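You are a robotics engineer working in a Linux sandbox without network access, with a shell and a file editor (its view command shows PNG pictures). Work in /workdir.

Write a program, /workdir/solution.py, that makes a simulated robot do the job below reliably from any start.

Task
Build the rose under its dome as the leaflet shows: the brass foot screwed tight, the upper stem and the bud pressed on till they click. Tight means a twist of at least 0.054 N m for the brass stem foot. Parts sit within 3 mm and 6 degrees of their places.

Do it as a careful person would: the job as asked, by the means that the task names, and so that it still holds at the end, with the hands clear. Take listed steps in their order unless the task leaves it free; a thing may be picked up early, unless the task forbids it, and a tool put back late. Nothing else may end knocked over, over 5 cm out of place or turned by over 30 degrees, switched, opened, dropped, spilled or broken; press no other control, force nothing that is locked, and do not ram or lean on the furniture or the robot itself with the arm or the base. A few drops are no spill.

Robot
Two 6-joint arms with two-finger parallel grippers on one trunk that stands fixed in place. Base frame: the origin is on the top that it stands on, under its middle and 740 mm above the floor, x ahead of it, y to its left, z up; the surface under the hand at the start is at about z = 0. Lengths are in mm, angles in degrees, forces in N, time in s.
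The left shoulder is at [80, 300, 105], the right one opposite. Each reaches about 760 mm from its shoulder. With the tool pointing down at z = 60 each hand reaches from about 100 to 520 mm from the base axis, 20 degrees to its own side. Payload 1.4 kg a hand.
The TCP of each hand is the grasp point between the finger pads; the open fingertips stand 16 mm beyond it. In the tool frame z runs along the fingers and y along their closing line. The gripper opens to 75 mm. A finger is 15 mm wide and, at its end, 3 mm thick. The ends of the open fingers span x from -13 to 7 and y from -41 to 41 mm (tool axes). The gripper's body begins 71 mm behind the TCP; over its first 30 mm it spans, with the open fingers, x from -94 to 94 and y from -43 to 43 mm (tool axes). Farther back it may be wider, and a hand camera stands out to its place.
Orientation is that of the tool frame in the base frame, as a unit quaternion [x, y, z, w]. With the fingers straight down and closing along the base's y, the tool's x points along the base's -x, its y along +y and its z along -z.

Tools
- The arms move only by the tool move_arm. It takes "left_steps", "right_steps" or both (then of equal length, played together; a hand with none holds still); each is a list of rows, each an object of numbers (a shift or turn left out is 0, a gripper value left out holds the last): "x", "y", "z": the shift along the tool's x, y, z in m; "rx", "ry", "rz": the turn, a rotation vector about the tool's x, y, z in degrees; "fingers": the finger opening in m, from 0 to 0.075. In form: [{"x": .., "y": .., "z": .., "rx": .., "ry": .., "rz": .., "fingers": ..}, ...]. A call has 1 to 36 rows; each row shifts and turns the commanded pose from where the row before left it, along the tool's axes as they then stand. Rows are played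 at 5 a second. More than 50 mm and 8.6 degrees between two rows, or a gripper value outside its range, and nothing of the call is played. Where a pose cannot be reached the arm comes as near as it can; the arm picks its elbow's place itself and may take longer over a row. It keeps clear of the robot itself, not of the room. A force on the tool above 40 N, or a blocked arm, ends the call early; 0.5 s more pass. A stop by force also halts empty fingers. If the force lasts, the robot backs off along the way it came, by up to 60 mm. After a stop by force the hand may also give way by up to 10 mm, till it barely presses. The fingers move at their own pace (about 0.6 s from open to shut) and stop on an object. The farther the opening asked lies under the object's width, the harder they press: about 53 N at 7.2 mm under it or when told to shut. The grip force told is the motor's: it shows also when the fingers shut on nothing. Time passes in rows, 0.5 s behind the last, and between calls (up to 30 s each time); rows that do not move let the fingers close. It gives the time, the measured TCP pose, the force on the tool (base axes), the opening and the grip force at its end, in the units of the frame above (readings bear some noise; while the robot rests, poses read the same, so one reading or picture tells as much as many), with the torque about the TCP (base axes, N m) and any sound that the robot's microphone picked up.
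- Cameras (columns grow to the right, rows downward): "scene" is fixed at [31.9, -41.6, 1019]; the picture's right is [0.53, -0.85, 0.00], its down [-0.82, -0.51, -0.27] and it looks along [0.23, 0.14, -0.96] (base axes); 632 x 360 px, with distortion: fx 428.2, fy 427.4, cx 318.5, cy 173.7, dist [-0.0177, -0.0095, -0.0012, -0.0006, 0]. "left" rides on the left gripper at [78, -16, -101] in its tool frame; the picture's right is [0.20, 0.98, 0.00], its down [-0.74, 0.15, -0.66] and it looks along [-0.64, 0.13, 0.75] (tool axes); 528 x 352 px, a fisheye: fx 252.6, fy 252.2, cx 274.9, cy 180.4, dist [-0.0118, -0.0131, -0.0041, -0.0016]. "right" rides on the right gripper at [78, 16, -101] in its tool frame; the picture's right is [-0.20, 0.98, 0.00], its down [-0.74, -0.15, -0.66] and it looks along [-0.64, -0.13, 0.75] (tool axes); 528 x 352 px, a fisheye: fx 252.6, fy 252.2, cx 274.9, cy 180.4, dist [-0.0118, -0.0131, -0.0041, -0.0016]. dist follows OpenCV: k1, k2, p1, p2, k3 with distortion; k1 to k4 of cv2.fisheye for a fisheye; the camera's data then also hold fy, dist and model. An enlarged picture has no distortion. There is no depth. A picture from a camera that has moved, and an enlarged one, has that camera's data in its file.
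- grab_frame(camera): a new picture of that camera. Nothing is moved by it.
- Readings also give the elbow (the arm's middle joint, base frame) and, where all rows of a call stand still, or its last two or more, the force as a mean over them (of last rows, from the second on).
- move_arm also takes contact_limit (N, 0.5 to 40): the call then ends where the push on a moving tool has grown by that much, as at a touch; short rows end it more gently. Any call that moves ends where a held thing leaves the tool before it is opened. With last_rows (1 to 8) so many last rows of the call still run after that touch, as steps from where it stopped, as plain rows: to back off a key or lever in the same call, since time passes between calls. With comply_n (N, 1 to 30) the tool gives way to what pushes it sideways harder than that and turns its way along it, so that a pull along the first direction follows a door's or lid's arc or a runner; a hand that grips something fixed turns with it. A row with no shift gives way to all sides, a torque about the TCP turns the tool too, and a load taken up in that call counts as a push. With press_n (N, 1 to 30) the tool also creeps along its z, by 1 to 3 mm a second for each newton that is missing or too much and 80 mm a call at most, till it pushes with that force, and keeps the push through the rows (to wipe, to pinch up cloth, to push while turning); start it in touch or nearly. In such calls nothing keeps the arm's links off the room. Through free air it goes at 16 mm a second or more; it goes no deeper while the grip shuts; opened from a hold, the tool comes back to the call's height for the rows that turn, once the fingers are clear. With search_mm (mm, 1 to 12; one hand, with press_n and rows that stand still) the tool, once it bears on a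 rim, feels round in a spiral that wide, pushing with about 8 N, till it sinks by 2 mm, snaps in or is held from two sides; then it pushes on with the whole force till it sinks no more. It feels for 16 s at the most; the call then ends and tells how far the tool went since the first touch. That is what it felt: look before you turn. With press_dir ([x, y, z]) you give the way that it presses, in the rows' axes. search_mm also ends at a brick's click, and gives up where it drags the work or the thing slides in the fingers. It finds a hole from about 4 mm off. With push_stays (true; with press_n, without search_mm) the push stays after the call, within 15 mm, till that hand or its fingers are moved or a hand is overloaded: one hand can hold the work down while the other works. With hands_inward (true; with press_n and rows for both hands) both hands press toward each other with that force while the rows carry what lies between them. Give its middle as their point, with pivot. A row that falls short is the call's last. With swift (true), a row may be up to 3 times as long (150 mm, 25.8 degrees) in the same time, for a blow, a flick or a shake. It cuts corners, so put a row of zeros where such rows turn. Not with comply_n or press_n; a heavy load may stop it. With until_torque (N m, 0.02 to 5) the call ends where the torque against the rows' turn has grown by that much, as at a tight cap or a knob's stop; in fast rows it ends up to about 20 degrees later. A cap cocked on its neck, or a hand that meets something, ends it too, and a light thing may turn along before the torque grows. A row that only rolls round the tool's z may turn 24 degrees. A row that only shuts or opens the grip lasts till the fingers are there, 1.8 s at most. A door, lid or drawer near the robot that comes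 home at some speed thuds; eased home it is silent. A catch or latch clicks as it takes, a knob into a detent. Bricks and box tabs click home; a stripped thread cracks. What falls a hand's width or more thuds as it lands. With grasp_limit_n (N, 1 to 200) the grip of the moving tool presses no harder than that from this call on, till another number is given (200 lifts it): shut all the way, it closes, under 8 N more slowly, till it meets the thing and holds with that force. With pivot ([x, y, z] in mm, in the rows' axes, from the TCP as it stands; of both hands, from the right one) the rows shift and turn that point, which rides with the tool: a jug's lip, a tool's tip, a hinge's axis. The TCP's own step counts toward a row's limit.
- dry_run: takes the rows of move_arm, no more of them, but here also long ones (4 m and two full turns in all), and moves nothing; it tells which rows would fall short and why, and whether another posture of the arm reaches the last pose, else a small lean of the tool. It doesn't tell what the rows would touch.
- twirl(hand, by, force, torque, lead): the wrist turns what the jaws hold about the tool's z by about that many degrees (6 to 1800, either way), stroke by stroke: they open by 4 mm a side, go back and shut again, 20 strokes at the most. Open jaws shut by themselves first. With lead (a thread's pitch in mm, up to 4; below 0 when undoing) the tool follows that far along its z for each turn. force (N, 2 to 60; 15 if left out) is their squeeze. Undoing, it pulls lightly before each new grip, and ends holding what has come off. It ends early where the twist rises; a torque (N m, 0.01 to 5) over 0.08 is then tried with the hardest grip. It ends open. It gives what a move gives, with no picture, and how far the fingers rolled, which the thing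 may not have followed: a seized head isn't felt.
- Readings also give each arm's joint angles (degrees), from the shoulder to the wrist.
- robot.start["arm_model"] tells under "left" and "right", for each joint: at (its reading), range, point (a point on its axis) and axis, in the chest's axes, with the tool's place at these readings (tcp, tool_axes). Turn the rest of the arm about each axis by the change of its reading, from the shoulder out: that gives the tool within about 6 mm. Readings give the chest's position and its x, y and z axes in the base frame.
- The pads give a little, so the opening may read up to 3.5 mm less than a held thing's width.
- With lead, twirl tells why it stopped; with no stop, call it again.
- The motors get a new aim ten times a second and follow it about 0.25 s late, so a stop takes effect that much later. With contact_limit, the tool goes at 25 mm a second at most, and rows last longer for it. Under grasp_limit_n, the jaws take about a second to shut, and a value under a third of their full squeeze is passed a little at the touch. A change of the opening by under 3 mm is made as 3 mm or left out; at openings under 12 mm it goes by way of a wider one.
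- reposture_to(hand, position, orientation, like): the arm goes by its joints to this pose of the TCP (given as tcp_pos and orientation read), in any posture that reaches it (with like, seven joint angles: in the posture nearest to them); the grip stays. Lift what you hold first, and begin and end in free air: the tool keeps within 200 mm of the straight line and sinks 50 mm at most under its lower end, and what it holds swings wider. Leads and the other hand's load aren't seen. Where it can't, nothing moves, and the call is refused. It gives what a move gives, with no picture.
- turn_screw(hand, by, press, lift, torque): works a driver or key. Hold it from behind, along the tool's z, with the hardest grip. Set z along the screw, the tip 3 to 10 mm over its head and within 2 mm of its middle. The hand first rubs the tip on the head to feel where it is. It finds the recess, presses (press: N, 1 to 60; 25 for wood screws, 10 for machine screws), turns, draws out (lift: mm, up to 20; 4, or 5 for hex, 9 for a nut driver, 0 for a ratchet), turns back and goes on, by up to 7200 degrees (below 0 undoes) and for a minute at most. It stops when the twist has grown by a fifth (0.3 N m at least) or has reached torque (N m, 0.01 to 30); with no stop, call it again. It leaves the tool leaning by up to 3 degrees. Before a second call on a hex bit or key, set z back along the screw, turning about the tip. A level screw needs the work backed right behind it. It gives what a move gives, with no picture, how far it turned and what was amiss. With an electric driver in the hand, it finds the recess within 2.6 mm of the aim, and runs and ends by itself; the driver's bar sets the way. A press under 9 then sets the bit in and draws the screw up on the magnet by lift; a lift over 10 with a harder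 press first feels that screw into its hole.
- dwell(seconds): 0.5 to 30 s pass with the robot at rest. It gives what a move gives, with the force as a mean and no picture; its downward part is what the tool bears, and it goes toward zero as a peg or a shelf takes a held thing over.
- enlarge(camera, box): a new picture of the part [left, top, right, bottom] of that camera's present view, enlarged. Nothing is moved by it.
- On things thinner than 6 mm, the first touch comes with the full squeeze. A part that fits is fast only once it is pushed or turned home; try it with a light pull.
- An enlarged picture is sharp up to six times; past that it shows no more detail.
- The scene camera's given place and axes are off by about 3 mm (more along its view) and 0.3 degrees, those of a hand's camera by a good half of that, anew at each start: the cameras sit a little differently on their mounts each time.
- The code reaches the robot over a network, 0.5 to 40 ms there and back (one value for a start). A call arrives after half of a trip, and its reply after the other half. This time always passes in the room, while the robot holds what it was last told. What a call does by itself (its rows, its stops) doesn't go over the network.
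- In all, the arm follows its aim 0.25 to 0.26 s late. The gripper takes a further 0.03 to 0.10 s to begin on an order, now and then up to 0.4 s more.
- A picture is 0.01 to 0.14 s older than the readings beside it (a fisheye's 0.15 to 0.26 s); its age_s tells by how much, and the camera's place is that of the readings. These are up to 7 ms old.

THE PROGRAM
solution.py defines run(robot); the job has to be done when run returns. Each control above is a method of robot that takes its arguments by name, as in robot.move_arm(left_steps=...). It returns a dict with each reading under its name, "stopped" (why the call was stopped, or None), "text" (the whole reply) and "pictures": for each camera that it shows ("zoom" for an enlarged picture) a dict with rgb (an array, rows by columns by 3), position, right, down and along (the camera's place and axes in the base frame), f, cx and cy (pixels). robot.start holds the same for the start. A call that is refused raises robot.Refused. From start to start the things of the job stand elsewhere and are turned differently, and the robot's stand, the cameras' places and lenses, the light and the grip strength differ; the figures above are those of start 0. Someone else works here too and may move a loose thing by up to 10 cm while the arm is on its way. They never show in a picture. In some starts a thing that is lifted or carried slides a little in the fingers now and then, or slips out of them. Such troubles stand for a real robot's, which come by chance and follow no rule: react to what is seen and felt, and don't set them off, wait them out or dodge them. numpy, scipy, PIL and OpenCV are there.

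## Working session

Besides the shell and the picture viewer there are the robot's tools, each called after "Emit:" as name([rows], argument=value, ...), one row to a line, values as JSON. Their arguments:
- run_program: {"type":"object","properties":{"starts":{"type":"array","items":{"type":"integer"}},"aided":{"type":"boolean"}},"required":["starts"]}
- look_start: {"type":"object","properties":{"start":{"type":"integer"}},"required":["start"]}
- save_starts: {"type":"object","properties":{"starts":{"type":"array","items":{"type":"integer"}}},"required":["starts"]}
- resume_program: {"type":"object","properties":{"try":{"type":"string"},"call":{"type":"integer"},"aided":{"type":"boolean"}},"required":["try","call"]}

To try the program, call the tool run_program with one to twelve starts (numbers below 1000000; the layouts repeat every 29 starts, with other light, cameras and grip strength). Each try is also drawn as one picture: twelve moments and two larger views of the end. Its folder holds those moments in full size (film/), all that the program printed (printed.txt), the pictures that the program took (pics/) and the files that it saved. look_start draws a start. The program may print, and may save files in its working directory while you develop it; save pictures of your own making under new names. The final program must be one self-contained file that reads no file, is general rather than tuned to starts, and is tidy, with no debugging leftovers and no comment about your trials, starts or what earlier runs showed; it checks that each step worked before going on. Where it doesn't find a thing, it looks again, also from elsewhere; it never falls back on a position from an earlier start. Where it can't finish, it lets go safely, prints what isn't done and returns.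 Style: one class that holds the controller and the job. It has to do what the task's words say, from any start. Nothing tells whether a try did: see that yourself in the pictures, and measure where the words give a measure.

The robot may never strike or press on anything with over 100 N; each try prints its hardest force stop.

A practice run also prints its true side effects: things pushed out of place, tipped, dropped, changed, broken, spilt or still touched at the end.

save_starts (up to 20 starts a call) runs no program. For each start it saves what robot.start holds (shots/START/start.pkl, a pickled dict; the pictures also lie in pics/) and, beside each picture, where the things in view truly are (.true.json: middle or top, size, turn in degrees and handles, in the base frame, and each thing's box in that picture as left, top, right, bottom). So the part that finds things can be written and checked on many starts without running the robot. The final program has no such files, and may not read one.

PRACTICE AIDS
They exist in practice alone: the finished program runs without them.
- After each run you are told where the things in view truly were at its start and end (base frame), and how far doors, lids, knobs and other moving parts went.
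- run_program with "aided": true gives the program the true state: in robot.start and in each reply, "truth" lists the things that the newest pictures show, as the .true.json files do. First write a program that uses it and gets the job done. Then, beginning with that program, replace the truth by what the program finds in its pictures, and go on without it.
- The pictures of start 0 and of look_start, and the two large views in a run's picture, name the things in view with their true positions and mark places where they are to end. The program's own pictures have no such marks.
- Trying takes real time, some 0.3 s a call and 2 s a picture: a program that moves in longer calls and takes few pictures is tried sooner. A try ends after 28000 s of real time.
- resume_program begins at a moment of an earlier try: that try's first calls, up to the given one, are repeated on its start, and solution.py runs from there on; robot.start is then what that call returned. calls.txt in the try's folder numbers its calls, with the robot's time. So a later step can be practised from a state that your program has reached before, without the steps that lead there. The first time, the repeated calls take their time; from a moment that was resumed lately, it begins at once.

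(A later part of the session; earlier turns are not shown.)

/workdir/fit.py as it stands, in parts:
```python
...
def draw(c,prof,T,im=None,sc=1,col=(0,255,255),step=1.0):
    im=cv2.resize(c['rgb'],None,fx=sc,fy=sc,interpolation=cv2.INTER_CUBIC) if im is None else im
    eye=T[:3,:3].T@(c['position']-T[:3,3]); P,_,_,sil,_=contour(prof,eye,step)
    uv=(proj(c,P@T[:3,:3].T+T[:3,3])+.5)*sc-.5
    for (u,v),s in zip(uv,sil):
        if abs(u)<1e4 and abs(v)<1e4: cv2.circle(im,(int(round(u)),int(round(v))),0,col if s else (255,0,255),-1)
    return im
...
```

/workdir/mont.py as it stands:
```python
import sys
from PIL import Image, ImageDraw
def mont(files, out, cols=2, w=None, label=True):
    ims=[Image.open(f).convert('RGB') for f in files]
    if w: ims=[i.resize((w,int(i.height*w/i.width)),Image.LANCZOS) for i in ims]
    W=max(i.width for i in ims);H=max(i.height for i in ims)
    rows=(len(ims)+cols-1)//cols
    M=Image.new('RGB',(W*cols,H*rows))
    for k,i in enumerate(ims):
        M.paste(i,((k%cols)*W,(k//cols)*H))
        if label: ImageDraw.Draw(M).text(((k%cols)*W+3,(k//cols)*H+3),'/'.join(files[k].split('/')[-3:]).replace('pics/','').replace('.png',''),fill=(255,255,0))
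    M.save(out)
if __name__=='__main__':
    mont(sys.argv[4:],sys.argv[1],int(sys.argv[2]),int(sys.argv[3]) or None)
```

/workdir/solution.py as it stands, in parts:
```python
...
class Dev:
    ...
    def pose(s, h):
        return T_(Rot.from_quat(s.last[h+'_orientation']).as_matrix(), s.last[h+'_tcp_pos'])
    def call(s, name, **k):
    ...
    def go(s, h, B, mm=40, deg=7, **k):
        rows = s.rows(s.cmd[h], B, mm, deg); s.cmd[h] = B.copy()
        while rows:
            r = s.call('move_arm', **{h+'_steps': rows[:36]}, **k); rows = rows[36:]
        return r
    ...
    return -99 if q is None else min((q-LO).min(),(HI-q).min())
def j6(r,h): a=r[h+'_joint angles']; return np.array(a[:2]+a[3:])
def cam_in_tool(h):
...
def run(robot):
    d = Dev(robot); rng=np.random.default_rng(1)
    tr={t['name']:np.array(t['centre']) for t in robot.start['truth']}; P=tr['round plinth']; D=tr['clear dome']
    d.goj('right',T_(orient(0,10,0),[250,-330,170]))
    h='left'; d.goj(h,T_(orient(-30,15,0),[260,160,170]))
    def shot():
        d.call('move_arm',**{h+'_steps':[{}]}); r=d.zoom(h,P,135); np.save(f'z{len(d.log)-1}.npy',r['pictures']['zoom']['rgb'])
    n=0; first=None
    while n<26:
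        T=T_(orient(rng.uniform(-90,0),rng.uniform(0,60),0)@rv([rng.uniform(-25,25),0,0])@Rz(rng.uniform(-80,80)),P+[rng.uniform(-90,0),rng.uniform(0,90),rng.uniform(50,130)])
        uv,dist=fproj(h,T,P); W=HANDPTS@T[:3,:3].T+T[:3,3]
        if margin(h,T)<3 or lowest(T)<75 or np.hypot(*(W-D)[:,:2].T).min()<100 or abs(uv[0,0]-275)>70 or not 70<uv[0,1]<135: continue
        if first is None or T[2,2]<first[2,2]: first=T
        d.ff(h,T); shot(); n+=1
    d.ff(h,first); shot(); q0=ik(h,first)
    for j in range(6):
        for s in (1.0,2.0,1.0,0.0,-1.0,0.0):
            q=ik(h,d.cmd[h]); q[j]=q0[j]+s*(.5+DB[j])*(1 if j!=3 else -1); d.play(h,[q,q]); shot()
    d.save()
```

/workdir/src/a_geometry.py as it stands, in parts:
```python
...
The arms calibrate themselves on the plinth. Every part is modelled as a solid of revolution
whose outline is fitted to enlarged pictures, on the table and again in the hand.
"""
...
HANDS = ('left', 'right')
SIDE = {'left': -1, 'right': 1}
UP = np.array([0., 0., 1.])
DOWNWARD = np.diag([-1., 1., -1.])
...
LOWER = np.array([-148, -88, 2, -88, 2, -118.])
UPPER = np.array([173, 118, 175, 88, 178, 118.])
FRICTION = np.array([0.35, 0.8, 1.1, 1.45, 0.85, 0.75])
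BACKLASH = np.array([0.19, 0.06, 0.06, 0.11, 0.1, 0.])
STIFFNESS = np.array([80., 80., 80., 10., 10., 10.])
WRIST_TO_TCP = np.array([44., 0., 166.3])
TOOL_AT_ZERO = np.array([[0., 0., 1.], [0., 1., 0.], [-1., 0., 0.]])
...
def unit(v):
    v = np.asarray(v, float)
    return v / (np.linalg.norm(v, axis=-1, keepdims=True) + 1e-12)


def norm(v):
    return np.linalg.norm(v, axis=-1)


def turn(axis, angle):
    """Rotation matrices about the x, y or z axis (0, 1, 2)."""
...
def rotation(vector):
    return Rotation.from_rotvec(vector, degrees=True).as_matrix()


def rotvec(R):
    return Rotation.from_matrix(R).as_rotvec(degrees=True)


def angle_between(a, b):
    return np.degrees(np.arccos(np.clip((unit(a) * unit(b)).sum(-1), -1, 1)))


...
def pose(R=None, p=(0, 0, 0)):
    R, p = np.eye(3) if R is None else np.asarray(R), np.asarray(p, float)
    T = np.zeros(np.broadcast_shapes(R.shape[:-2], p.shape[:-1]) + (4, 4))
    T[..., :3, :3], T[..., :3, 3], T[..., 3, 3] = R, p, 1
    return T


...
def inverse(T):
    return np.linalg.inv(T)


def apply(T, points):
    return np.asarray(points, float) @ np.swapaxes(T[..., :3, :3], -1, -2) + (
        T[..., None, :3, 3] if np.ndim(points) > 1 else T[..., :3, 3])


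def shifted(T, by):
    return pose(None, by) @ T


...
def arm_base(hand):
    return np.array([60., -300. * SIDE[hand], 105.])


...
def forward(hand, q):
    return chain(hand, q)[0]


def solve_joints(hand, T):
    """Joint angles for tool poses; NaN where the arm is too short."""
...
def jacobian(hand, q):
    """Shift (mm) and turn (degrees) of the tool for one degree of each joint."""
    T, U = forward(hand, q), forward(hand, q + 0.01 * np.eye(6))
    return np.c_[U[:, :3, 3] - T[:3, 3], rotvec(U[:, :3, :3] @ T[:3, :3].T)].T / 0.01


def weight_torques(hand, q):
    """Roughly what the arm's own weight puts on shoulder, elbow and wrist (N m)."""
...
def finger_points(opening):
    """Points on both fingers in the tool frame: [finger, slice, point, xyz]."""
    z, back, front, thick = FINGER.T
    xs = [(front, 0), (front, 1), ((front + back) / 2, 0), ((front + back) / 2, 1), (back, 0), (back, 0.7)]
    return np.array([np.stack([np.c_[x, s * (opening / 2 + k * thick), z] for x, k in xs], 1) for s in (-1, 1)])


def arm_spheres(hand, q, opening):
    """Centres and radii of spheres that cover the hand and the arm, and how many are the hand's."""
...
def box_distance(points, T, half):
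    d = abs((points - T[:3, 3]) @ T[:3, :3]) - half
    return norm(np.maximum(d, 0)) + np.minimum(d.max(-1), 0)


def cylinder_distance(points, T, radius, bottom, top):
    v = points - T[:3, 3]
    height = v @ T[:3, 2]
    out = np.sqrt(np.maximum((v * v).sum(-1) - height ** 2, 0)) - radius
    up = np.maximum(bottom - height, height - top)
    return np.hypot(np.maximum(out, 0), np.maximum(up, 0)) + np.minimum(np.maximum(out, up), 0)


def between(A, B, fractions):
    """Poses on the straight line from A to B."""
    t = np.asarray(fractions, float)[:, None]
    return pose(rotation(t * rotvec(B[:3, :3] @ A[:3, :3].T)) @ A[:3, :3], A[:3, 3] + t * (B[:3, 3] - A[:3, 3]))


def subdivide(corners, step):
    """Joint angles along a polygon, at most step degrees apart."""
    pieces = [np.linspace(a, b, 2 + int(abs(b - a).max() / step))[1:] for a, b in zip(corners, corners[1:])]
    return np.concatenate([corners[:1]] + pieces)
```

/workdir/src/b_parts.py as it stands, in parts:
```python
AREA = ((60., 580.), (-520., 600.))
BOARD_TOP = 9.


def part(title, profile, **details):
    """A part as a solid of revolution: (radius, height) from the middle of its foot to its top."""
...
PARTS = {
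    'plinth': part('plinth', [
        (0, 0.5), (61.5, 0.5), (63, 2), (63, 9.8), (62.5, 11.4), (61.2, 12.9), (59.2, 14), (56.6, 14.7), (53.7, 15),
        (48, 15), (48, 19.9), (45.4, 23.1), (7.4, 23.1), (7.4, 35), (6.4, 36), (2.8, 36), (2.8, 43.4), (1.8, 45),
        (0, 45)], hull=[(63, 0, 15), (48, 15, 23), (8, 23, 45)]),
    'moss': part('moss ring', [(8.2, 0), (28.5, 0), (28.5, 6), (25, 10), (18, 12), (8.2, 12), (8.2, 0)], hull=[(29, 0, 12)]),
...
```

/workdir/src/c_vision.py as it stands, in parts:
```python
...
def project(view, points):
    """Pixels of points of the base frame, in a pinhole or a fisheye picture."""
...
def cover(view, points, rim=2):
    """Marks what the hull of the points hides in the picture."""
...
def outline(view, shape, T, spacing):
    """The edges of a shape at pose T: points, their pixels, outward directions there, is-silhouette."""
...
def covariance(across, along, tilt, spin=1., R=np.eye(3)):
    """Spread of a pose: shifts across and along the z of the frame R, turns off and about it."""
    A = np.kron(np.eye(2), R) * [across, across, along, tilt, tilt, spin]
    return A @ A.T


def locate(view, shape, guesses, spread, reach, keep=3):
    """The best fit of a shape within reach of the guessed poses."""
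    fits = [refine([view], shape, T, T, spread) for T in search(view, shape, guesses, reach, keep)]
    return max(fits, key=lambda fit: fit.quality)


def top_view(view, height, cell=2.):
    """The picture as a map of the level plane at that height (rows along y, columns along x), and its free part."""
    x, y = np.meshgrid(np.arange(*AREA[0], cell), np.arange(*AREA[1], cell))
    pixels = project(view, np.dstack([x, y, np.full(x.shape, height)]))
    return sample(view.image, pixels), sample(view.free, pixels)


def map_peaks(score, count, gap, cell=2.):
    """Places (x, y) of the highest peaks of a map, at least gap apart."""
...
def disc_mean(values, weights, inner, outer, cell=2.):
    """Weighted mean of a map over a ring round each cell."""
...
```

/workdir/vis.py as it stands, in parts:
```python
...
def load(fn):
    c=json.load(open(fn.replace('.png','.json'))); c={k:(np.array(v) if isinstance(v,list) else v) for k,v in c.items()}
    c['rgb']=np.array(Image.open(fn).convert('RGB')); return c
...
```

```bash
cd /workdir && python - <<'E'
import pickle,json,numpy as np,glob
for s in range(15):
    d=pickle.load(open(f'shots/{s}/start.pkl','rb')); th={}
    for f in glob.glob(f'shots/{s}/pics/*.true.json'):
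        for t in json.load(open(f))['things']: th[t['name']]=t
    print(s,d['left_tcp_pos'],d['right_tcp_pos'],th['clear dome']['centre'][:2],[(n[:4],th[n]['centre'],th[n]['tilt']) for n in ('moss ring','leaf trio','petal cup','brass stem foot','upper stem','inner bud') if n in th])
E
```

```text
0 [398.5, 292.4, 115.4] [401.1, -293.2, 122.7] [360.0, -33.0] [('moss', [219.0, 240.0, 15.0], 0), ('leaf', [254.0, 365.0, 16.0], 0), ('peta', [332.0, 130.0, 23.0], 0), ('bras', [359.0, 42.0, 16.0], 99), ('uppe', [305.0, -162.0, 18.0], 86), ('inne', [426.0, 236.0, 29.0], 0)]
1 [399.1, 292.3, 108.8] [308.3, -293.0, 124.2] [405.0, -204.0] [('moss', [302.0, 46.0, 15.0], 0), ('leaf', [275.0, 237.0, 16.0], 0), ('peta', [403.0, 82.0, 23.0], 3), ('bras', [268.0, -148.0, 16.0], 99), ('uppe', [171.0, -264.0, 8.0], 86), ('inne', [377.0, 316.0, 20.0], 0)]
2 [398.1, 291.7, 115.1] [398.4, -291.4, 122.3] [413.0, -80.0] [('moss', [317.0, 198.0, 15.0], 0), ('leaf', [342.0, 292.0, 16.0], 0), ('peta', [411.0, 194.0, 23.0], 0), ('inne', [291.0, 427.0, 20.0], 0)]
3 [399.3, 291.9, 114.2] [399.5, -292.9, 122.0] [365.0, -128.0] [('moss', [221.0, 144.0, 15.0], 0), ('leaf', [252.0, 292.0, 16.0], 0), ('peta', [305.0, 141.0, 23.0], 0), ('bras', [376.0, -17.0, 16.0], 99), ('uppe', [239.0, -234.0, 18.0], 86), ('inne', [407.0, 165.0, 29.0], 0)]
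4 [399.2, 292.1, 119.5] [400.9, -293.0, 122.3] [412.0, -185.0] [('moss', [265.0, 85.0, 15.0], 0), ('leaf', [304.0, 196.0, 16.0], 0), ('peta', [397.0, 73.0, 23.0], 2), ('bras', [291.0, -136.0, 16.0], 99), ('uppe', [180.0, -62.0, 8.0], 86), ('inne', [474.0, 150.0, 29.0], 0)]
5 [400.6, 293.3, 118.9] [399.3, -292.6, 125.4] [402.0, -194.0] [('moss', [263.0, 60.0, 15.0], 0), ('leaf', [256.0, 160.0, 16.0], 0), ('peta', [388.0, 85.0, 23.0], 0), ('bras', [397.0, -87.0, 16.0], 97), ('uppe', [177.0, 9.0, 10.0], 115), ('inne', [350.0, 223.0, 29.0], 0)]
6 [398.4, 292.0, 115.8] [400.8, -292.1, 122.5] [402.0, -142.0] [('moss', [279.0, 51.0, 15.0], 0), ('leaf', [239.0, 285.0, 7.0], 7), ('peta', [404.0, 99.0, 23.0], 0), ('bras', [294.0, -180.0, 16.0], 99), ('uppe', [206.0, -233.0, 18.0], 86), ('inne', [196.0, 65.0, 29.0], 0)]
7 [398.9, 292.9, 124.0] [398.8, -293.1, 124.9] [345.0, -199.0] [('moss', [265.0, 85.0, 15.0], 0), ('leaf', [485.0, 159.0, 8.0], 29), ('peta', [361.0, 61.0, 23.0], 0), ('bras', [406.0, -16.0, 16.0], 97), ('uppe', [177.0, -176.0, 8.0], 86), ('inne', [381.0, 254.0, 29.0], 0)]
8 [399.3, 291.7, 113.6] [399.0, -293.2, 122.1] [357.0, -149.0] [('moss', [214.0, 132.0, 15.0], 0), ('leaf', [331.0, 242.0, 17.0], 5), ('peta', [324.0, 135.0, 23.0], 0), ('uppe', [150.0, -213.0, 10.0], 112), ('inne', [408.0, 156.0, 29.0], 0)]
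9 [399.2, 292.1, 115.9] [399.5, -292.5, 123.1] [412.0, -85.0] [('moss', [269.0, 157.0, 15.0], 0), ('leaf', [240.0, 292.0, 16.0], 0), ('peta', [416.0, 207.0, 23.0], 0), ('bras', [292.0, -71.0, 16.0], 97), ('uppe', [234.0, -138.0, 17.0], 86), ('inne', [334.0, 282.0, 29.0], 0)]
10 [400.0, 292.1, 116.6] [398.6, -293.1, 123.2] [401.0, -81.0] [('moss', [266.0, 206.0, 15.0], 0), ('leaf', [387.0, 440.0, 7.0], 0), ('peta', [384.0, 166.0, 23.0], 0), ('bras', [308.0, -72.0, 16.0], 99), ('uppe', [240.0, -197.0, 18.0], 86), ('inne', [290.0, 387.0, 20.0], 0)]
11 [398.1, 292.0, 120.2] [399.7, -291.5, 122.7] [391.0, -138.0] [('moss', [278.0, 149.0, 15.0], 0), ('leaf', [383.0, 233.0, 16.0], 0), ('peta', [369.0, 154.0, 23.0], 2), ('bras', [278.0, 16.0, 16.0], 99), ('uppe', [192.0, -128.0, 18.0], 86), ('inne', [473.0, 179.0, 29.0], 0)]
12 [400.4, 291.4, 116.4] [399.8, -292.4, 123.0] [405.0, -169.0] [('moss', [262.0, 103.0, 15.0], 0), ('leaf', [314.0, 212.0, 16.0], 0), ('peta', [372.0, 102.0, 23.0], 0), ('bras', [417.0, -76.0, 16.0], 97), ('uppe', [186.0, -215.0, 11.0], 81), ('inne', [409.0, 340.0, 20.0], 180)]
13 [400.5, 292.6, 127.9] [309.1, -293.2, 128.9] [398.0, -287.0] [('moss', [264.0, -1.0, 15.0], 0), ('leaf', [356.0, 182.0, 9.0], 6), ('peta', [401.0, -23.0, 23.0], 0), ('bras', [314.0, -254.0, 16.0], 99), ('uppe', [221.0, -175.0, 18.0], 86), ('inne', [405.0, 91.0, 29.0], 0)]
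14 [399.7, 292.5, 105.5] [399.3, -293.4, 123.6] [362.0, -85.0] [('moss', [215.0, 185.0, 15.0], 0), ('leaf', [271.0, 288.0, 16.0], 0), ('peta', [290.0, 167.0, 23.0], 0), ('bras', [286.0, -95.0, 16.0], 97), ('uppe', [274.0, -175.0, 17.0], 86), ('inne', [357.0, 348.0, 29.0], 0)]
```

```bash
cd /workdir && cat > src/d_motion.py <<'E'


class RoseBuilder:
    """Controller and job. A step that goes wrong raises RuntimeError and is tried again."""

    def __init__(self, robot):
        self.robot = robot
        self.readings = {key: value for key, value in robot.start.items() if key != 'pictures'}
        self.read = {hand: self.joint_readings(hand) for hand in HANDS}
        self.aim = {hand: None for hand in HANDS}
        self.sag = {hand: np.zeros(6) for hand in HANDS}
        self.friction = {hand: FRICTION.copy() for hand in HANDS}
        self.errors = {hand: np.zeros(15) for hand in HANDS}
        self.mount = {hand: self.picture_mount(hand, robot.start['pictures'][hand]) for hand in HANDS}
        self.lens = {hand: self.picture_view(robot.start['pictures'][hand], np.eye(4)) for hand in HANDS}
        self.held = {hand: None for hand in HANDS}
        self.things = {}
        self.built = []
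        self.sightings = []
        self.board = self.leaflet = None
        self.explored = False
        self.random = np.random.default_rng(0)

    # ---- Readings ----

    def call(self, tool, **arguments):
        reply = getattr(self.robot, tool)(**arguments)
        self.readings.update({key: value for key, value in reply.items() if key != 'pictures'})
        if 'left_tcp_pos' in reply:
            self.read = {hand: self.joint_readings(hand) for hand in HANDS}
        return reply

    def joint_readings(self, hand):
        """Joint angles that agree best with the rounded angles and the rounded tool pose."""
        q = np.delete(np.array(self.readings[hand + '_joint angles'], float), 2)
        T, J = forward(hand, q), jacobian(hand, q)
        R = Rotation.from_quat(self.readings[hand + '_orientation']).as_matrix()
        miss = np.r_[self.readings[hand + '_tcp_pos'] - T[:3, 3], rotvec(R @ T[:3, :3].T)]
        weight = np.array([0.4, 0.4, 0.4, 0.6, 0.6, 0.6])
        return q + np.linalg.lstsq(np.r_[J * weight[:, None], np.eye(6)], np.r_[miss * weight, np.zeros(6)], None)[0]

    def opening(self, hand):
        return self.readings[hand + '_grip_width']

    def links(self, hand):
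        """Joint angles behind the gears' backlash."""
        lag = 0 if self.aim[hand] is None else self.aim[hand] - self.read[hand]
        return self.read[hand] - BACKLASH * np.clip(2 * lag / FRICTION, -1, 1)

    @staticmethod
    def deviation(hand, q, errors):
        """How far the true joint angles lie from the read ones: offsets, and bending under the arm's weight."""
        bend = weight_torques(hand, q) * errors[12:]
        return errors[:6] + bend @ np.eye(6)[1:4]

    def joints(self, hand):
        q = self.links(hand)
        return q + self.deviation(hand, q, self.errors[hand])

    def as_read(self, hand, q):
        errors = self.errors[hand]
        return q - self.deviation(hand, q - errors[:6], errors)

    def tool(self, hand):
        return forward(hand, self.joints(hand))

    # ---- Obstacles ----

    def floor_height(self, points):
        if self.board is None:
            return np.full(np.shape(points)[:-1], BOARD_TOP)
        return np.where(box_distance(np.asarray(points) * [1, 1, 0], self.board, BOARD_HALF) <= 0, BOARD_TOP, 0.)

    def distances(self, points, ignore=()):
        """How far the points are from the room and from the parts on the table."""
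        x, y, z = np.moveaxis(points, -1, 0)
        gaps = [z - (BOARD_TOP if self.board is None else 0), np.hypot(x, y) - np.where(z < 110, 52, 35),
                y + 570, 660 - y, 640 - x]
        gaps += [np.maximum(np.hypot(*np.moveaxis(points - arm_base(hand), -1, 0)[:2]) - 75, z - 12) for hand in HANDS]
        if self.board is not None:
            gaps.append(box_distance(points, self.board, BOARD_HALF))
        if self.leaflet is not None:
            gaps.append(box_distance(points, self.leaflet, LEAFLET_HALF))
        if not self.explored:
            gaps.append(box_distance(points, pose(None, [480, 0, 0]), [270, 600, 200]))
        for name, T in self.things.items():
            if name not in ignore:
                gaps += [cylinder_distance(points, T, *cylinder) for cylinder in PARTS[name].hull]
        return np.min(gaps, 0)

    def spheres(self, hand, q, opening, load):
        """Spheres round the arm and round its load, which is a part's name and its pose in the tool."""
        centres, radii, in_hand = arm_spheres(hand, q, opening)
        if load:
            ring = np.c_[np.cos(np.arange(8) * np.pi / 4), np.sin(np.arange(8) * np.pi / 4)]
            skin = np.concatenate([np.c_[r * ring, np.full(8, h)] for r, bottom, top in PARTS[load[0]].hull
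                                   for h in np.linspace(bottom, top, 2 + int((top - bottom) / 30))])
            centres = np.concatenate([apply(forward(hand, q), apply(load[1], skin)), centres], -2)
            radii, in_hand = np.r_[np.zeros(len(skin)), radii], in_hand + len(skin)
        return centres, radii, in_hand

    def clearance(self, hand, q, opening=None, ignore=(), load=True, both=True):
        """The least gap round the arm for each row of joint angles; the fingertips may come nearest."""
        opening = self.opening(hand) if opening is None else opening
        centres, radii, in_hand = self.spheres(hand, q, opening, self.held[hand] if load is True else load)
        reserve = np.clip(norm(centres - forward(hand, q)[:, None, :3, 3]) / 25 - 0.8, 0, 8) * (radii > 0)
        gaps = self.distances(centres[:, :-3], ignore) - radii[:-3] - reserve[:, :-3]
        own = np.minimum(cylinder_distance(centres[:, :in_hand], pose(None, arm_base(hand)), 60, -105, 45),
                         norm(centres[:, :in_hand, None] - centres[:, None, -5:-1]).min(-1) - 50) - radii[:in_hand]
        least = np.minimum(gaps.min(1), own.min(1))
        if both:
            other = HANDS[hand == 'left']
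            theirs, their_radii, _ = self.spheres(other, self.joints(other), self.opening(other), self.held[other])
            a, b = [(r > 0) | (np.arange(len(r)) % 5 == 0) for r in (radii, their_radii)]
            mine = centres[:, a]
            squares = (mine ** 2).sum(-1)[..., None] - 2 * mine @ theirs[b].T + (theirs[b] ** 2).sum(-1)
            apart = np.sqrt(np.maximum(squares, 0)) - radii[a, None] - their_radii[b]
            least = np.minimum(least, apart.min((1, 2)) - 25)
        return least

    def joint_margin(self, hand, q):
        """Degrees left to the nearest joint limit, for true joint angles."""
        read = q - self.errors[hand][:6]
        return np.nan_to_num(np.minimum(read - LOWER, UPPER - read).min(-1), nan=-99)

    def room(self, hand, poses, margin=3.5, **options):
        """Joint angles and clearance for tool poses; the clearance is -99 out of reach."""
        q = solve_joints(hand, poses)
        gap = np.full(len(q), -99.)
        within = np.flatnonzero(self.joint_margin(hand, q) > margin)
        for start in range(0, len(within), 400):
            some = within[start:start + 400]
            gap[some] = self.clearance(hand, q[some], **options)
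        return q, gap

    def route(self, hand, goal, margin=16):
        """Corners of a short, free way in joint space."""
        ends = np.array([self.joints(hand), goal])
        end_gaps = self.clearance(hand, ends)

        def free(q):
            needed = (end_gaps - 1 + 0.15 * norm((q[:, None] - ends) * LEVERS)).min(1)
            return self.clearance(hand, q) > np.minimum(needed, margin)

        if free(subdivide(ends, 1.5)).all():
            return ends
        lifts = np.array([[0, -a, b, 0, 0, 0] for a, b in ((5, 0), (12, 0), (12, -8), (24, 0), (24, 12), (35, 8))])
        bases = ends[0] + np.linspace(0, 1, 4)[:, None] * (ends[1] - ends[0])
        nodes = np.r_[ends, (bases[:, None] + lifts).reshape(-1, 6)]
        for scatter in (8, 16, 28):
            extra = bases[self.random.integers(4, size=50)] + lifts[self.random.integers(6, size=50)]
            nodes = np.r_[nodes, extra + self.random.normal(0, scatter, (50, 6))]
            nodes = np.r_[ends, nodes[2:][(self.joint_margin(hand, nodes[2:]) > 3.5) & free(nodes[2:])]]
            cost, checked = norm((nodes[:, None] - nodes) * LEVERS) + 15, set()
            for _ in range(150):
                length, before = dijkstra(cost, indices=1, return_predecessors=True)
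                if length[0] > 1e5:
                    break
                way = [0]
                while way[-1] != 1:
                    way.append(before[way[-1]])
                for a, b in zip(way, way[1:]):
                    if (a, b) not in checked and not free(subdivide(nodes[[a, b]], 1.5)).all():
                        cost[a, b] = cost[b, a] = 1e6
                        break
                    checked.add((a, b))
                else:
                    return nodes[way]
        raise RuntimeError('no free way for the %s arm' % hand)

    # ---- Motion ----

    def anchor(self, hand):
        """Makes the commanded pose a known one: the pose that is read now."""
        q = np.clip(self.read[hand], LOWER + 1, UPPER - 1)
        T = forward(hand, q)
        self.call('reposture_to', hand=hand, position=T[:3, 3].tolist(), like=np.insert(q, 2, 0).tolist(),
                  orientation=Rotation.from_matrix(T[:3, :3]).as_quat().tolist())
        self.aim[hand] = q

    def play(self, hand, aims, opening=None, **options):
        """Sends commanded joint angles, a row for each; gives the text of the replies."""
        steps, text = [], ''
        for last, aim in zip([self.aim[hand], *aims], aims):
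            count = 1 + int(max(norm((aim - last) * LEVERS) / 45, abs(aim - last)[3:].max() / 7))
            while True:
                T = forward(hand, np.linspace(last, aim, count + 1))
                D = inverse(T[:-1]) @ T[1:]
                if norm(D[:, :3, 3]).max() < 48 and norm(rotvec(D[:, :3, :3])).max() < 8.4:
                    break
                count += 1
            steps += np.c_[D[:, :3, 3] / 1000, rotvec(D[:, :3, :3])].tolist()
        rows = [dict(zip(('x', 'y', 'z', 'rx', 'ry', 'rz'), step)) for step in steps]
        if opening is not None:
            rows[0]['fingers'] = float(np.clip(opening, 0, 75)) / 1000
        self.aim[hand] = np.array(aims[-1])
        for start in range(0, len(rows), 36):
            reply = self.call('move_arm', **{hand + '_steps': rows[start:start + 36]}, **options)
            text += reply['text']
            if reply['stopped'] or 'out of reach' in reply['text']:
                self.note('STOP', reply['stopped'], reply['text'][:300])  # dev
                self.anchor(hand)
                raise RuntimeError('the %s arm was stopped: %s' % (hand, reply['stopped'] or 'out of reach'))
        return text

    def lead(self, hand, path):
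        """Commands for a path of true joint angles, each ahead by what friction holds back; and the last directions."""
        path, last = self.as_read(hand, np.asarray(path)), self.links(hand)
        lag, directions, aims = self.aim[hand] - last, np.zeros(6), []
        for q in path:
            moving = abs(q - last) > 0.04
            directions = np.where(moving, np.sign(q - last), directions)
            needed = np.where(moving, self.sag[hand] + directions * self.friction[hand], lag)
            if not aims:
                aims.append(last + lag + 0.7 * (needed - lag))
            lag, last = needed, np.where(moving, q, last)
            aims.append(last + lag)
        return list(np.clip(aims, LOWER + 0.5, UPPER - 0.5)), directions

    def follow(self, hand, path, opening=None, learn=True):
        """Moves through true joint angles, a row for each, and learns how far the joints stay behind."""
        aims, directions = self.lead(hand, path)
        text = self.play(hand, aims + aims[-1:], opening)
        if learn:
            surprise = self.aim[hand] - self.links(hand) - self.sag[hand] - directions * self.friction[hand]
            surprise = np.clip(surprise, -2, 2) * abs(directions)
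            self.sag[hand] += 0.45 * surprise
            self.friction[hand] = np.clip(self.friction[hand] + 0.35 * directions * surprise,
                                          0.4 * FRICTION, 2.2 * FRICTION)
        return text

    def travel(self, hand, goal, opening=None):
        """Goes round all obstacles to these joint angles, gently at both ends."""
        corners = self.route(hand, goal)
        path, stride = [], 20 if self.held[hand] else 32
        for a, b in zip(corners, corners[1:]):
            count = 2 + int(max(norm((b - a) * LEVERS) / stride, abs(b - a).max() / 5.5))
            t = np.arange(1, count + 1)[:, None] / count
            path += list(a + (b - a) * (t - np.sin(2 * np.pi * t) / 12))
        self.follow(hand, path, opening)

    def line(self, hand, goal, stride):
        """True joint angles that take the tool straight to a pose."""
        T = self.tool(hand)
        length = max(norm(goal[:3, 3] - T[:3, 3]), 2 * norm(rotvec(goal[:3, :3] @ T[:3, :3].T)))
        count = 1 + int(length / stride)
        path = solve_joints(hand, between(T, goal, np.arange(1, count + 1) / count))
        if self.joint_margin(hand, path).min() < -1:
            raise RuntimeError('out of reach for the %s arm' % hand)
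        return path

    def slide(self, hand, goal, stride=8, **options):
        return self.follow(hand, self.line(hand, goal, stride), **options)

    def settle(self, hand, goal, point=(0, 0, 0), tolerance=0.7, weights=(1, 1, 0.5, 0.5, 0.5, 0.15), tries=10):
        """Trims the pose till a point of the tool is at its goal. A joint either rests or slips a fair step."""
        subsets = (np.arange(1, 64)[:, None] >> np.arange(6)) & 1
        for _ in range(tries):
            q, T = self.joints(hand), self.tool(hand)
            miss = np.r_[apply(goal, point) - apply(T, point), rotvec(goal[:3, :3] @ T[:3, :3].T)] * weights
            if norm(miss) < tolerance:
                return True
            J = jacobian(hand, q)
            J[:3] += np.radians(np.cross(J[3:].T, T[:3, :3] @ point)).T
            J *= np.array(weights)[:, None]
            steps = np.linalg.pinv(J * subsets[:, None]) @ miss * subsets
            steps = np.sign(steps) * np.maximum(abs(steps), 0.22)
            cost = norm(steps @ J.T - miss) ** 2 + subsets @ (0.12 * norm(J.T)) ** 2
            cost += 99 * (self.joint_margin(hand, q + steps) < 1)
            self.note('  trim', miss, steps[cost.argmin()], level=2)  # dev
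            self.follow(hand, [q + steps[cost.argmin()]])
        return False

    def grip(self, hand, opening, force=200):
        """Moves the fingers only; gives their opening."""
        self.play(hand, [self.aim[hand]] * 3, opening, grasp_limit_n=force)
        return self.opening(hand)
E
cat > src/e_look.py <<'E'

    # ---- Pictures ----

    def picture_mount(self, hand, picture):
        """The camera's pose in the tool, as the picture gives it."""
        R = Rotation.from_matrix(np.c_[picture['right'], picture['down'], picture['along']]).as_matrix()
        return inverse(forward(hand, self.read[hand])) @ pose(R, picture['position'])

    @staticmethod
    def picture_view(picture, camera):
        image = cv2.GaussianBlur(np.sqrt(np.asarray(picture['rgb'], np.float32)), (0, 0), 0.8)
        free = np.zeros(image.shape[:2], np.float32)
        free[3:-3, 3:-3] = 1
        return SimpleNamespace(image=image, free=free, edges=None, pose=camera, f=picture['f'],
                               centre=np.array([picture['cx'], picture['cy']]),
                               dist=np.array(picture['dist']) if picture.get('model') == 'fisheye' else None)

    def camera(self, hand, links, mount, errors):
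        """The true pose of a hand's camera."""
        tool = forward(hand, links + self.deviation(hand, links, errors))
        return tool @ mount @ pose(rotation(errors[9:12]), errors[6:9])

    def take(self, hand, point=None, radius=None):
        """A picture by the hand's camera: the whole of it, or enlarged round a point."""
        if point is None:
            picture = self.call('grab_frame', camera=hand)['pictures'][hand]
        else:
            lens = self.lens[hand]
            lens.pose = self.camera(hand, self.links(hand), self.mount[hand], self.errors[hand])
            half = max(36, lens.f * np.arctan(radius / norm(point - lens.pose[:3, 3])))
            size = np.array(lens.image.shape[1::-1])
            middle = np.clip(project(lens, point), 30, size - 30)
            box = np.r_[np.maximum(middle - half, 0), np.minimum(middle + half, size)]
            picture = self.call('enlarge', camera=hand, box=[int(v) for v in box])['pictures']['zoom']
        links, mount = self.links(hand), self.picture_mount(hand, picture)
        view = self.picture_view(picture, self.camera(hand, links, mount, self.errors[hand]))
        view.hand, view.links, view.mount = hand, links, mount
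        tool = self.tool(hand)
        for finger in finger_points(self.opening(hand)):
            for k in range(len(finger) - 1):
                cover(view, apply(tool, finger[k:k + 2].reshape(-1, 3)), 2 + int(view.f / 90))
        if view.dist is not None:
            view.free[270:] = 0
        return view

    def viewpoints(self, hand, point, distance, elevation=(25, 80), count=1500, margin=15):
        """Joint angles of free poses from which the camera sees the point beyond the fingertips."""
        u = self.random.uniform(size=(7, count))
        heading = np.degrees(np.arctan2(*(point - arm_base(hand))[1::-1]))
        R = (turn(2, heading + 50 * u[0] - 25) @ turn(1, 10 - 75 * u[1]) @ turn(0, 60 * u[2] - 30) @ DOWNWARD
             @ turn(2, 200 * u[3] - 100))
        ray = unit(np.c_[0.5 * u[4] - 0.25, -0.22 - 0.25 * u[5], np.ones(count)]) @ self.mount[hand][:3, :3].T
        seen = self.mount[hand][:3, 3] + ray * (distance[0] + (distance[1] - distance[0]) * u[6])[:, None]
        poses = pose(R, point - (R @ seen[..., None])[..., 0])
        steep = 90 - angle_between((R @ ray[..., None])[..., 0], -UP)
        q, gap = self.room(hand, poses[(steep > elevation[0]) & (steep < elevation[1])], margin=5)
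        return q[gap > margin]

    def look_at(self, hand, point, distance, elevation=(25, 80), unlike=()):
        """Moves to a near viewpoint, or to one whose joint angles differ most from those given."""
        for stretch in (1, 1.3, 1.7, 2.2):
            q = self.viewpoints(hand, point, np.array(distance) * stretch, elevation)
            if len(q) > 5:
                cost = norm((q - self.joints(hand)) * LEVERS)
                if len(unlike):
                    cost = 0.02 * cost - norm((q[:, None] - np.array(unlike)) * [2, 1.5, 1.5, 1, 1, 0.6]).min(1)
                return self.travel(hand, q[cost.argmin()])
        raise RuntimeError('no viewpoint for the %s hand' % hand)

    # ---- Calibration ----

    def retract(self, hand):
        """From the start pose back and up, away from whatever stands ahead."""
        self.anchor(hand)
        T = self.tool(hand)
        back = shifted(T, [-55, 0, 25])
        self.slide(hand, back, 15, opening=30)
        high = pose(turn(1, -20) @ DOWNWARD, [min(back[0, 3] - 40, 270), T[1, 3], 235])
        self.slide(hand, high, 25)

    def lookout(self, hand, azimuth, pitch=20):
        """A high pose from which the camera overlooks the table; the azimuth counts inward."""
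        R = turn(2, SIDE[hand] * azimuth)
        self.travel(hand, solve_joints(hand, pose(R @ turn(1, -pitch) @ DOWNWARD, arm_base(hand) + R @ [190, 0, 150])))

    def sight_plinth(self, hand, guess, reach):
        """Fits the plinth in an enlarged picture and keeps the sighting for the calibration."""
        shape = PARTS['plinth']
        view = self.take(hand, apply(guess, [0, 0, 20]), 72 + reach)
        ray = guess[:3, 3] - view.pose[:3, 3]
        guesses = [shifted(guess, k * ray) for k in ((0, -0.05, 0.05, -0.1, 0.1) if reach > 15 else (0,))]
        fit = locate(view, shape, guesses, covariance(15, 15, 4 if reach > 15 else 1), reach, 4)
        self.show(view, [(shape, fit.pose)], 'plinth %.2f' % fit.quality)  # dev
        if fit.quality < 0.45:
            return None
        self.sightings.append(SimpleNamespace(hand=hand, links=view.links, mount=view.mount, spot=self.spot,
                                              seen=inverse(view.pose) @ fit.pose))
        return fit.pose

    def calibrate(self):
        """Finds joint offsets, camera mounts and bending such that all sightings show one level plinth."""
        spots = sorted({s.spot for s in self.sightings})
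        groups = []
        for hand in HANDS:
            own = [s for s in self.sightings if s.hand == hand]
            if own:
                groups.append((hand, *[np.array(v) for v in zip(*[(s.links, s.mount, s.seen, spots.index(s.spot))
                                                                  for s in own])]))
        expected = np.tile([2.5] * 6 + [1.2] * 3 + [0.2] * 3 + [0.04, 0.06, 0.2], 2)

        def misses(x):
            out = [x[:30] / expected]
            places = np.c_[x[30:].reshape(-1, 2), np.full(len(spots), BOARD_TOP + 20)]
            for hand, links, mounts, seen, spot in groups:
                T = self.camera(hand, links, mounts, x[:30].reshape(2, 15)[HANDS.index(hand)]) @ seen
                noise = 0.25 + norm(seen[:, :3, 3])[:, None] / 600
                out.append(((T[:, :3, 3] + 20 * T[:, :3, 2] - places[spot]) / noise).ravel())
                out.append((np.degrees(T[:, :2, 2]) / 0.25).ravel())
            return np.concatenate(out)

        start = np.r_[self.errors['left'], self.errors['right'], np.tile(self.things['plinth'][:2, 3], len(spots))]
        solution = least_squares(misses, start, loss='soft_l1', f_scale=1.5)
        self.note('calibration', len(self.sightings), 'rms %.2f max %.1f' % (solution.fun[30:].std(), abs(solution.fun[30:]).max()), solution.x[:15], solution.x[15:30], solution.x[-2:], level=2)  # dev
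        self.errors = dict(zip(HANDS, solution.x[:30].reshape(2, 15)))
        self.things['plinth'] = pose(None, [*solution.x[-2:], BOARD_TOP])

    def find_plinth(self, hand):
        """Looks for a red-brown disc from ever more places, and checks it by its outline."""
        for azimuth in (45, 20, 70, 0):
            self.lookout(hand, azimuth)
            view = self.take(hand)
            image, free = top_view(view, 28)
            redness = 2 * np.log((image[..., 0] + 0.5) / (image[..., 1] + 0.5))
            inner, share = disc_mean(np.where(redness > 1.2, 0, redness), free, 0, 52)
            outer, _ = disc_mean(np.minimum(redness, 0.6), free, 72, 90)
            for place in map_peaks((inner - 0.6 * outer) * np.minimum(1, 1.3 * share), 3, 70):
                found = self.sight_plinth(hand, pose(None, [*place, BOARD_TOP]), 35)
                if found is not None:
                    return found
        raise RuntimeError('the plinth was not found')

    def study_plinth(self, hand, count, distance):
        """Looks at the plinth from very different postures and calibrates with what was seen."""
        for _ in range(count):
            known = [s.links for s in self.sightings if s.hand == hand]
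            self.look_at(hand, apply(self.things['plinth'], [0, 0, 20]), distance, unlike=known)
            if self.sight_plinth(hand, self.things['plinth'], 25 if len(known) < 4 else 10) is not None:
                self.calibrate()
E
python - <<'E'
s=open('/workdir/src/a_geometry.py').read()
s=s.replace("WRIST_TO_TCP =","LEVERS = np.array([5.5, 6., 5.5, 4., 3., 1.6])\nWRIST_TO_TCP =")
open('/workdir/src/a_geometry.py','w').write(s)
s=open('/workdir/src/b_parts.py').read()
s=s.replace("BOARD_TOP = 9.\n","BOARD_TOP = 9.\nBOARD_HALF = np.array([135., 310., BOARD_TOP])\nLEAFLET_HALF = np.array([40., 225., 160.])\n")
open('/workdir/src/b_parts.py','w').write(s)
E
cat > dev.py <<'E'


# ======== development only ========
import pickle, time, sys, traceback, os
np.set_printoptions(precision=2, suppress=True, linewidth=220)
NAMES = {'round plinth':'plinth','moss ring':'moss','brass stem foot':'foot','leaf trio':'leaf','upper stem':'stem','petal cup':'cup','inner bud':'bud','clear dome':'dome'}
LOG = open('dev.log','w'); COUNT=[0,0]; CALLS=[]
def note(self,*a,level=1):
    s='%3d %5.0f '%(COUNT[0],self.readings.get('clock',0))+' '.join('%.2f'%x if isinstance(x,(float,np.floating)) else str(x) for x in a)
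    LOG.write((' ' if level>1 else '')+s+'\n'); LOG.flush()
    if level<1: print(s)
def show(self,view,items=(),label=''):
    im=np.clip(view.image**2*np.where(view.free>0.99,1,.6)[...,None],0,255); im=np.clip(im*min(3,150/np.percentile(im,70)),0,255).astype(np.uint8).copy()
    for shape,T in items:
        try: _,uv,_,rim=outline(view,shape,T,3)
        except Exception: continue
        for (u,v),r in zip(uv,rim):
            if abs(u)<1e4 and abs(v)<1e4: cv2.circle(im,(int(round(u)),int(round(v))),0,(0,255,255) if r else (255,0,255),-1)
    cv2.putText(im,label,(4,im.shape[0]-8),0,.55,(255,255,0),1); COUNT[1]+=1
    cv2.imwrite('v%04d_%03d_%s.jpg'%(COUNT[0],COUNT[1],label.split(' ')[0]),im[...,::-1],[1,88])
RoseBuilder.note=note; RoseBuilder.show=show
_call=RoseBuilder.call
def call(self,tool,**k):
    COUNT[0]+=1; r=_call(self,tool,**k)
    if 'truth' in r or 'truth' in self.readings:
        self.truth={**getattr(self,'truth',{}),**{NAMES.get(t['name'],t['name']):t for t in r.get('truth',[])}}
    extra=[l for l in r['text'].split('\n') if l and not l.startswith(('clock','left_','right_','chest','truth','left joints','right joints')) and 'times; it has' not in l]
    if extra and tool not in('grab_frame','enlarge'): self.note('TEXT',tool,' | '.join(extra)[:400])
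    return r
RoseBuilder.call=call
_take=RoseBuilder.take
def take(self,*a,**k):
    v=_take(self,*a,**k); v.call=COUNT[0]; v.tool=self.tool(v.hand); v.opening=self.opening(v.hand)
    pickle.dump(dict({a:b for a,b in vars(v).items() if a not in('image','free','edges')},things=dict(self.things),held=dict(self.held),built=list(self.built),board=self.board,truth=getattr(self,'truth',None),errors=self.errors[v.hand]),open('view%04d.pk'%COUNT[0],'wb'))
    return v
RoseBuilder.take=take
def checkpoint(self,name):
    st={a:b for a,b in vars(self).items() if a!='robot'}; pickle.dump((COUNT[0],st),open('cp_%s.pk'%name,'wb')); self.note('checkpoint',name,COUNT[0])
RoseBuilder.checkpoint=checkpoint
def restore(robot,path):
    b=RoseBuilder.__new__(RoseBuilder); n,st=pickle.load(open(path,'rb')); vars(b).update(st); b.robot=robot; return b
E
cat > build.py <<'E'
import glob,sys,re
def source(final=False):
    s=''.join(open(f).read() for f in sorted(glob.glob('/workdir/src/*.py')))
    return '\n'.join(l for l in s.split('\n') if not l.endswith('# dev')) if final else s+open('/workdir/dev.py').read()
if __name__=='__main__':
    a=sys.argv[1] if len(sys.argv)>1 else ''
    s=source(a=='final')
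    if a.endswith('.py'): s+='\n'+open(a).read()
    compile(s,'solution.py','exec'); open('/workdir/solution.py','w').write(s); print(len(s.split('\n')),'lines')
E
cat > x1.py <<'E'
def run(robot):
    b=RoseBuilder(robot); b.spot=0
    try:
        for h in HANDS: b.retract(h)
        for h in HANDS:
            b.things['plinth']=b.find_plinth(h); b.calibrate()
            b.study_plinth(h,5,(260,380))
            b.lookout(h,0)
        b.note(b.things['plinth'][:3,3], b.truth['plinth']['centre'],level=0)
        b.checkpoint('high')
    except Exception: traceback.print_exc(file=sys.stdout)
E
python build.py x1.py
```

```text
928 lines
```

Emit:
run_program(starts=[0], aided=true)

```text
start 0: the program ran to its end; ended at 71 s after 42 calls; force stops 0; side effects: none; picture: runs/009_start0/film.png
truly, at the start (base frame, mm): round plinth middle [214.0, 5.0, 32.0], turned -9.0 degrees; moss ring middle [219.0, 240.0, 15.0], turned -91.0 degrees; leaf trio middle [254.0, 365.0, 16.0], turned 70.0 degrees; petal cup middle [332.0, 130.0, 23.0], turned -9.0 degrees; clear dome middle [360.0, -33.0, 100.0], turned -91.0 degrees; brass stem foot middle [359.0, 42.0, 16.0], turned -19.0 degrees; upper stem middle [305.0, -162.0, 18.0], turned 19.0 degrees; inner bud middle [426.0, 236.0, 29.0], turned 8.0 degrees; rose dome leaflet middle [571.0, 118.0, 133.0], turned -90.0 degrees; rose dome board middle [291.0, 103.0, 9.0], turned -91.0 degrees; kraft stock box middle [638.0, 454.0, 23.0], turned -88.0 degrees; kraft stock box middle [638.0, 546.0, 23.0], turned -94.0 degrees; kraft stock box middle [638.0, 638.0, 23.0], turned -87.0 degrees
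truly, at the end (base frame, mm): round plinth middle [214.0, 5.0, 32.0], turned -9.0 degrees; moss ring middle [219.0, 240.0, 15.0], turned -91.0 degrees; leaf trio middle [254.0, 365.0, 16.0], turned 70.0 degrees; petal cup middle [332.0, 130.0, 23.0], turned -9.0 degrees; clear dome middle [360.0, -33.0, 100.0], turned -91.0 degrees; brass stem foot middle [359.0, 42.0, 16.0], turned -19.0 degrees; upper stem middle [305.0, -162.0, 18.0], turned 19.0 degrees; inner bud middle [426.0, 236.0, 29.0], turned 8.0 degrees; rose dome board middle [291.0, 103.0, 9.0], turned -91.0 degrees; rose dome leaflet middle [571.0, 118.0, 133.0], turned -90.0 degrees
Traceback (most recent call last):
  File "solution.py", line 922, in run
    b.things['plinth']=b.find_plinth(h); b.calibrate()
                       ~~~~~~~~~~~~~^^^
  File "solution.py", line 866, in find_plinth
    raise RuntimeError('the plinth was not found')
RuntimeError: the plinth was not found
```

```bash
cd /workdir && cat runs/009_start0/dev.log; python mont.py tmp/m1.png 5 360 runs/009_start0/v*.jpg runs/009_start0/pics/0*_right.png
```

```text
   9    12 calibration 1 rms 0.03 max 0.1 [-0.   -0.34 -0.11 -0.69 -1.15  0.47  0.   -0.03  0.02 -0.   -0.   -0.01 -0.   -0.   -0.  ] [ 0. -0. -0.  0. -0.  0.  0.  0.  0. -0. -0.  0.  0.  0.  0.] [217.72   8.74]
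  11    18 calibration 2 rms 0.48 max 1.0 [-0.01  0.1  -0.16 -1.08 -1.25  0.42 -3.91 -0.08 -0.47  0.05 -0.13  0.02 -0.01  0.01 -0.04] [ 0.  0. -0. -0. -0. -0.  0. -0.  0. -0.  0.  0.  0. -0.  0.] [215.88   2.35]
  14    29 calibration 3 rms 0.94 max 2.7 [-0.    0.01  0.02 -1.47 -1.61  0.07 -1.7  -0.27 -1.26  0.15 -0.05  0.06 -0.01  0.01 -0.02] [ 0.  0. -0.  0. -0.  0. -0. -0. -0. -0.  0.  0. -0. -0. -0.] [215.88   1.02]
  16    33 calibration 4 rms 1.13 max 3.7 [-0.04  0.11  0.   -1.51 -1.8  -0.08 -1.26 -0.68 -1.13  0.16  0.04  0.14  0.01  0.01 -0.11] [-0.  0. -0. -0.  0. -0. -0.  0.  0. -0. -0. -0.  0.  0.  0.] [215.76  -0.02]
  18    38 calibration 5 rms 1.02 max 3.3 [-0.15  0.22  0.02 -1.58 -1.84 -0.03 -1.22 -0.53 -1.38  0.14  0.04  0.13  0.01  0.01 -0.11] [-0.  0. -0. -0.  0.  0. -0.  0.  0. -0. -0.  0.  0. -0. -0.] [215.98   0.17]
```

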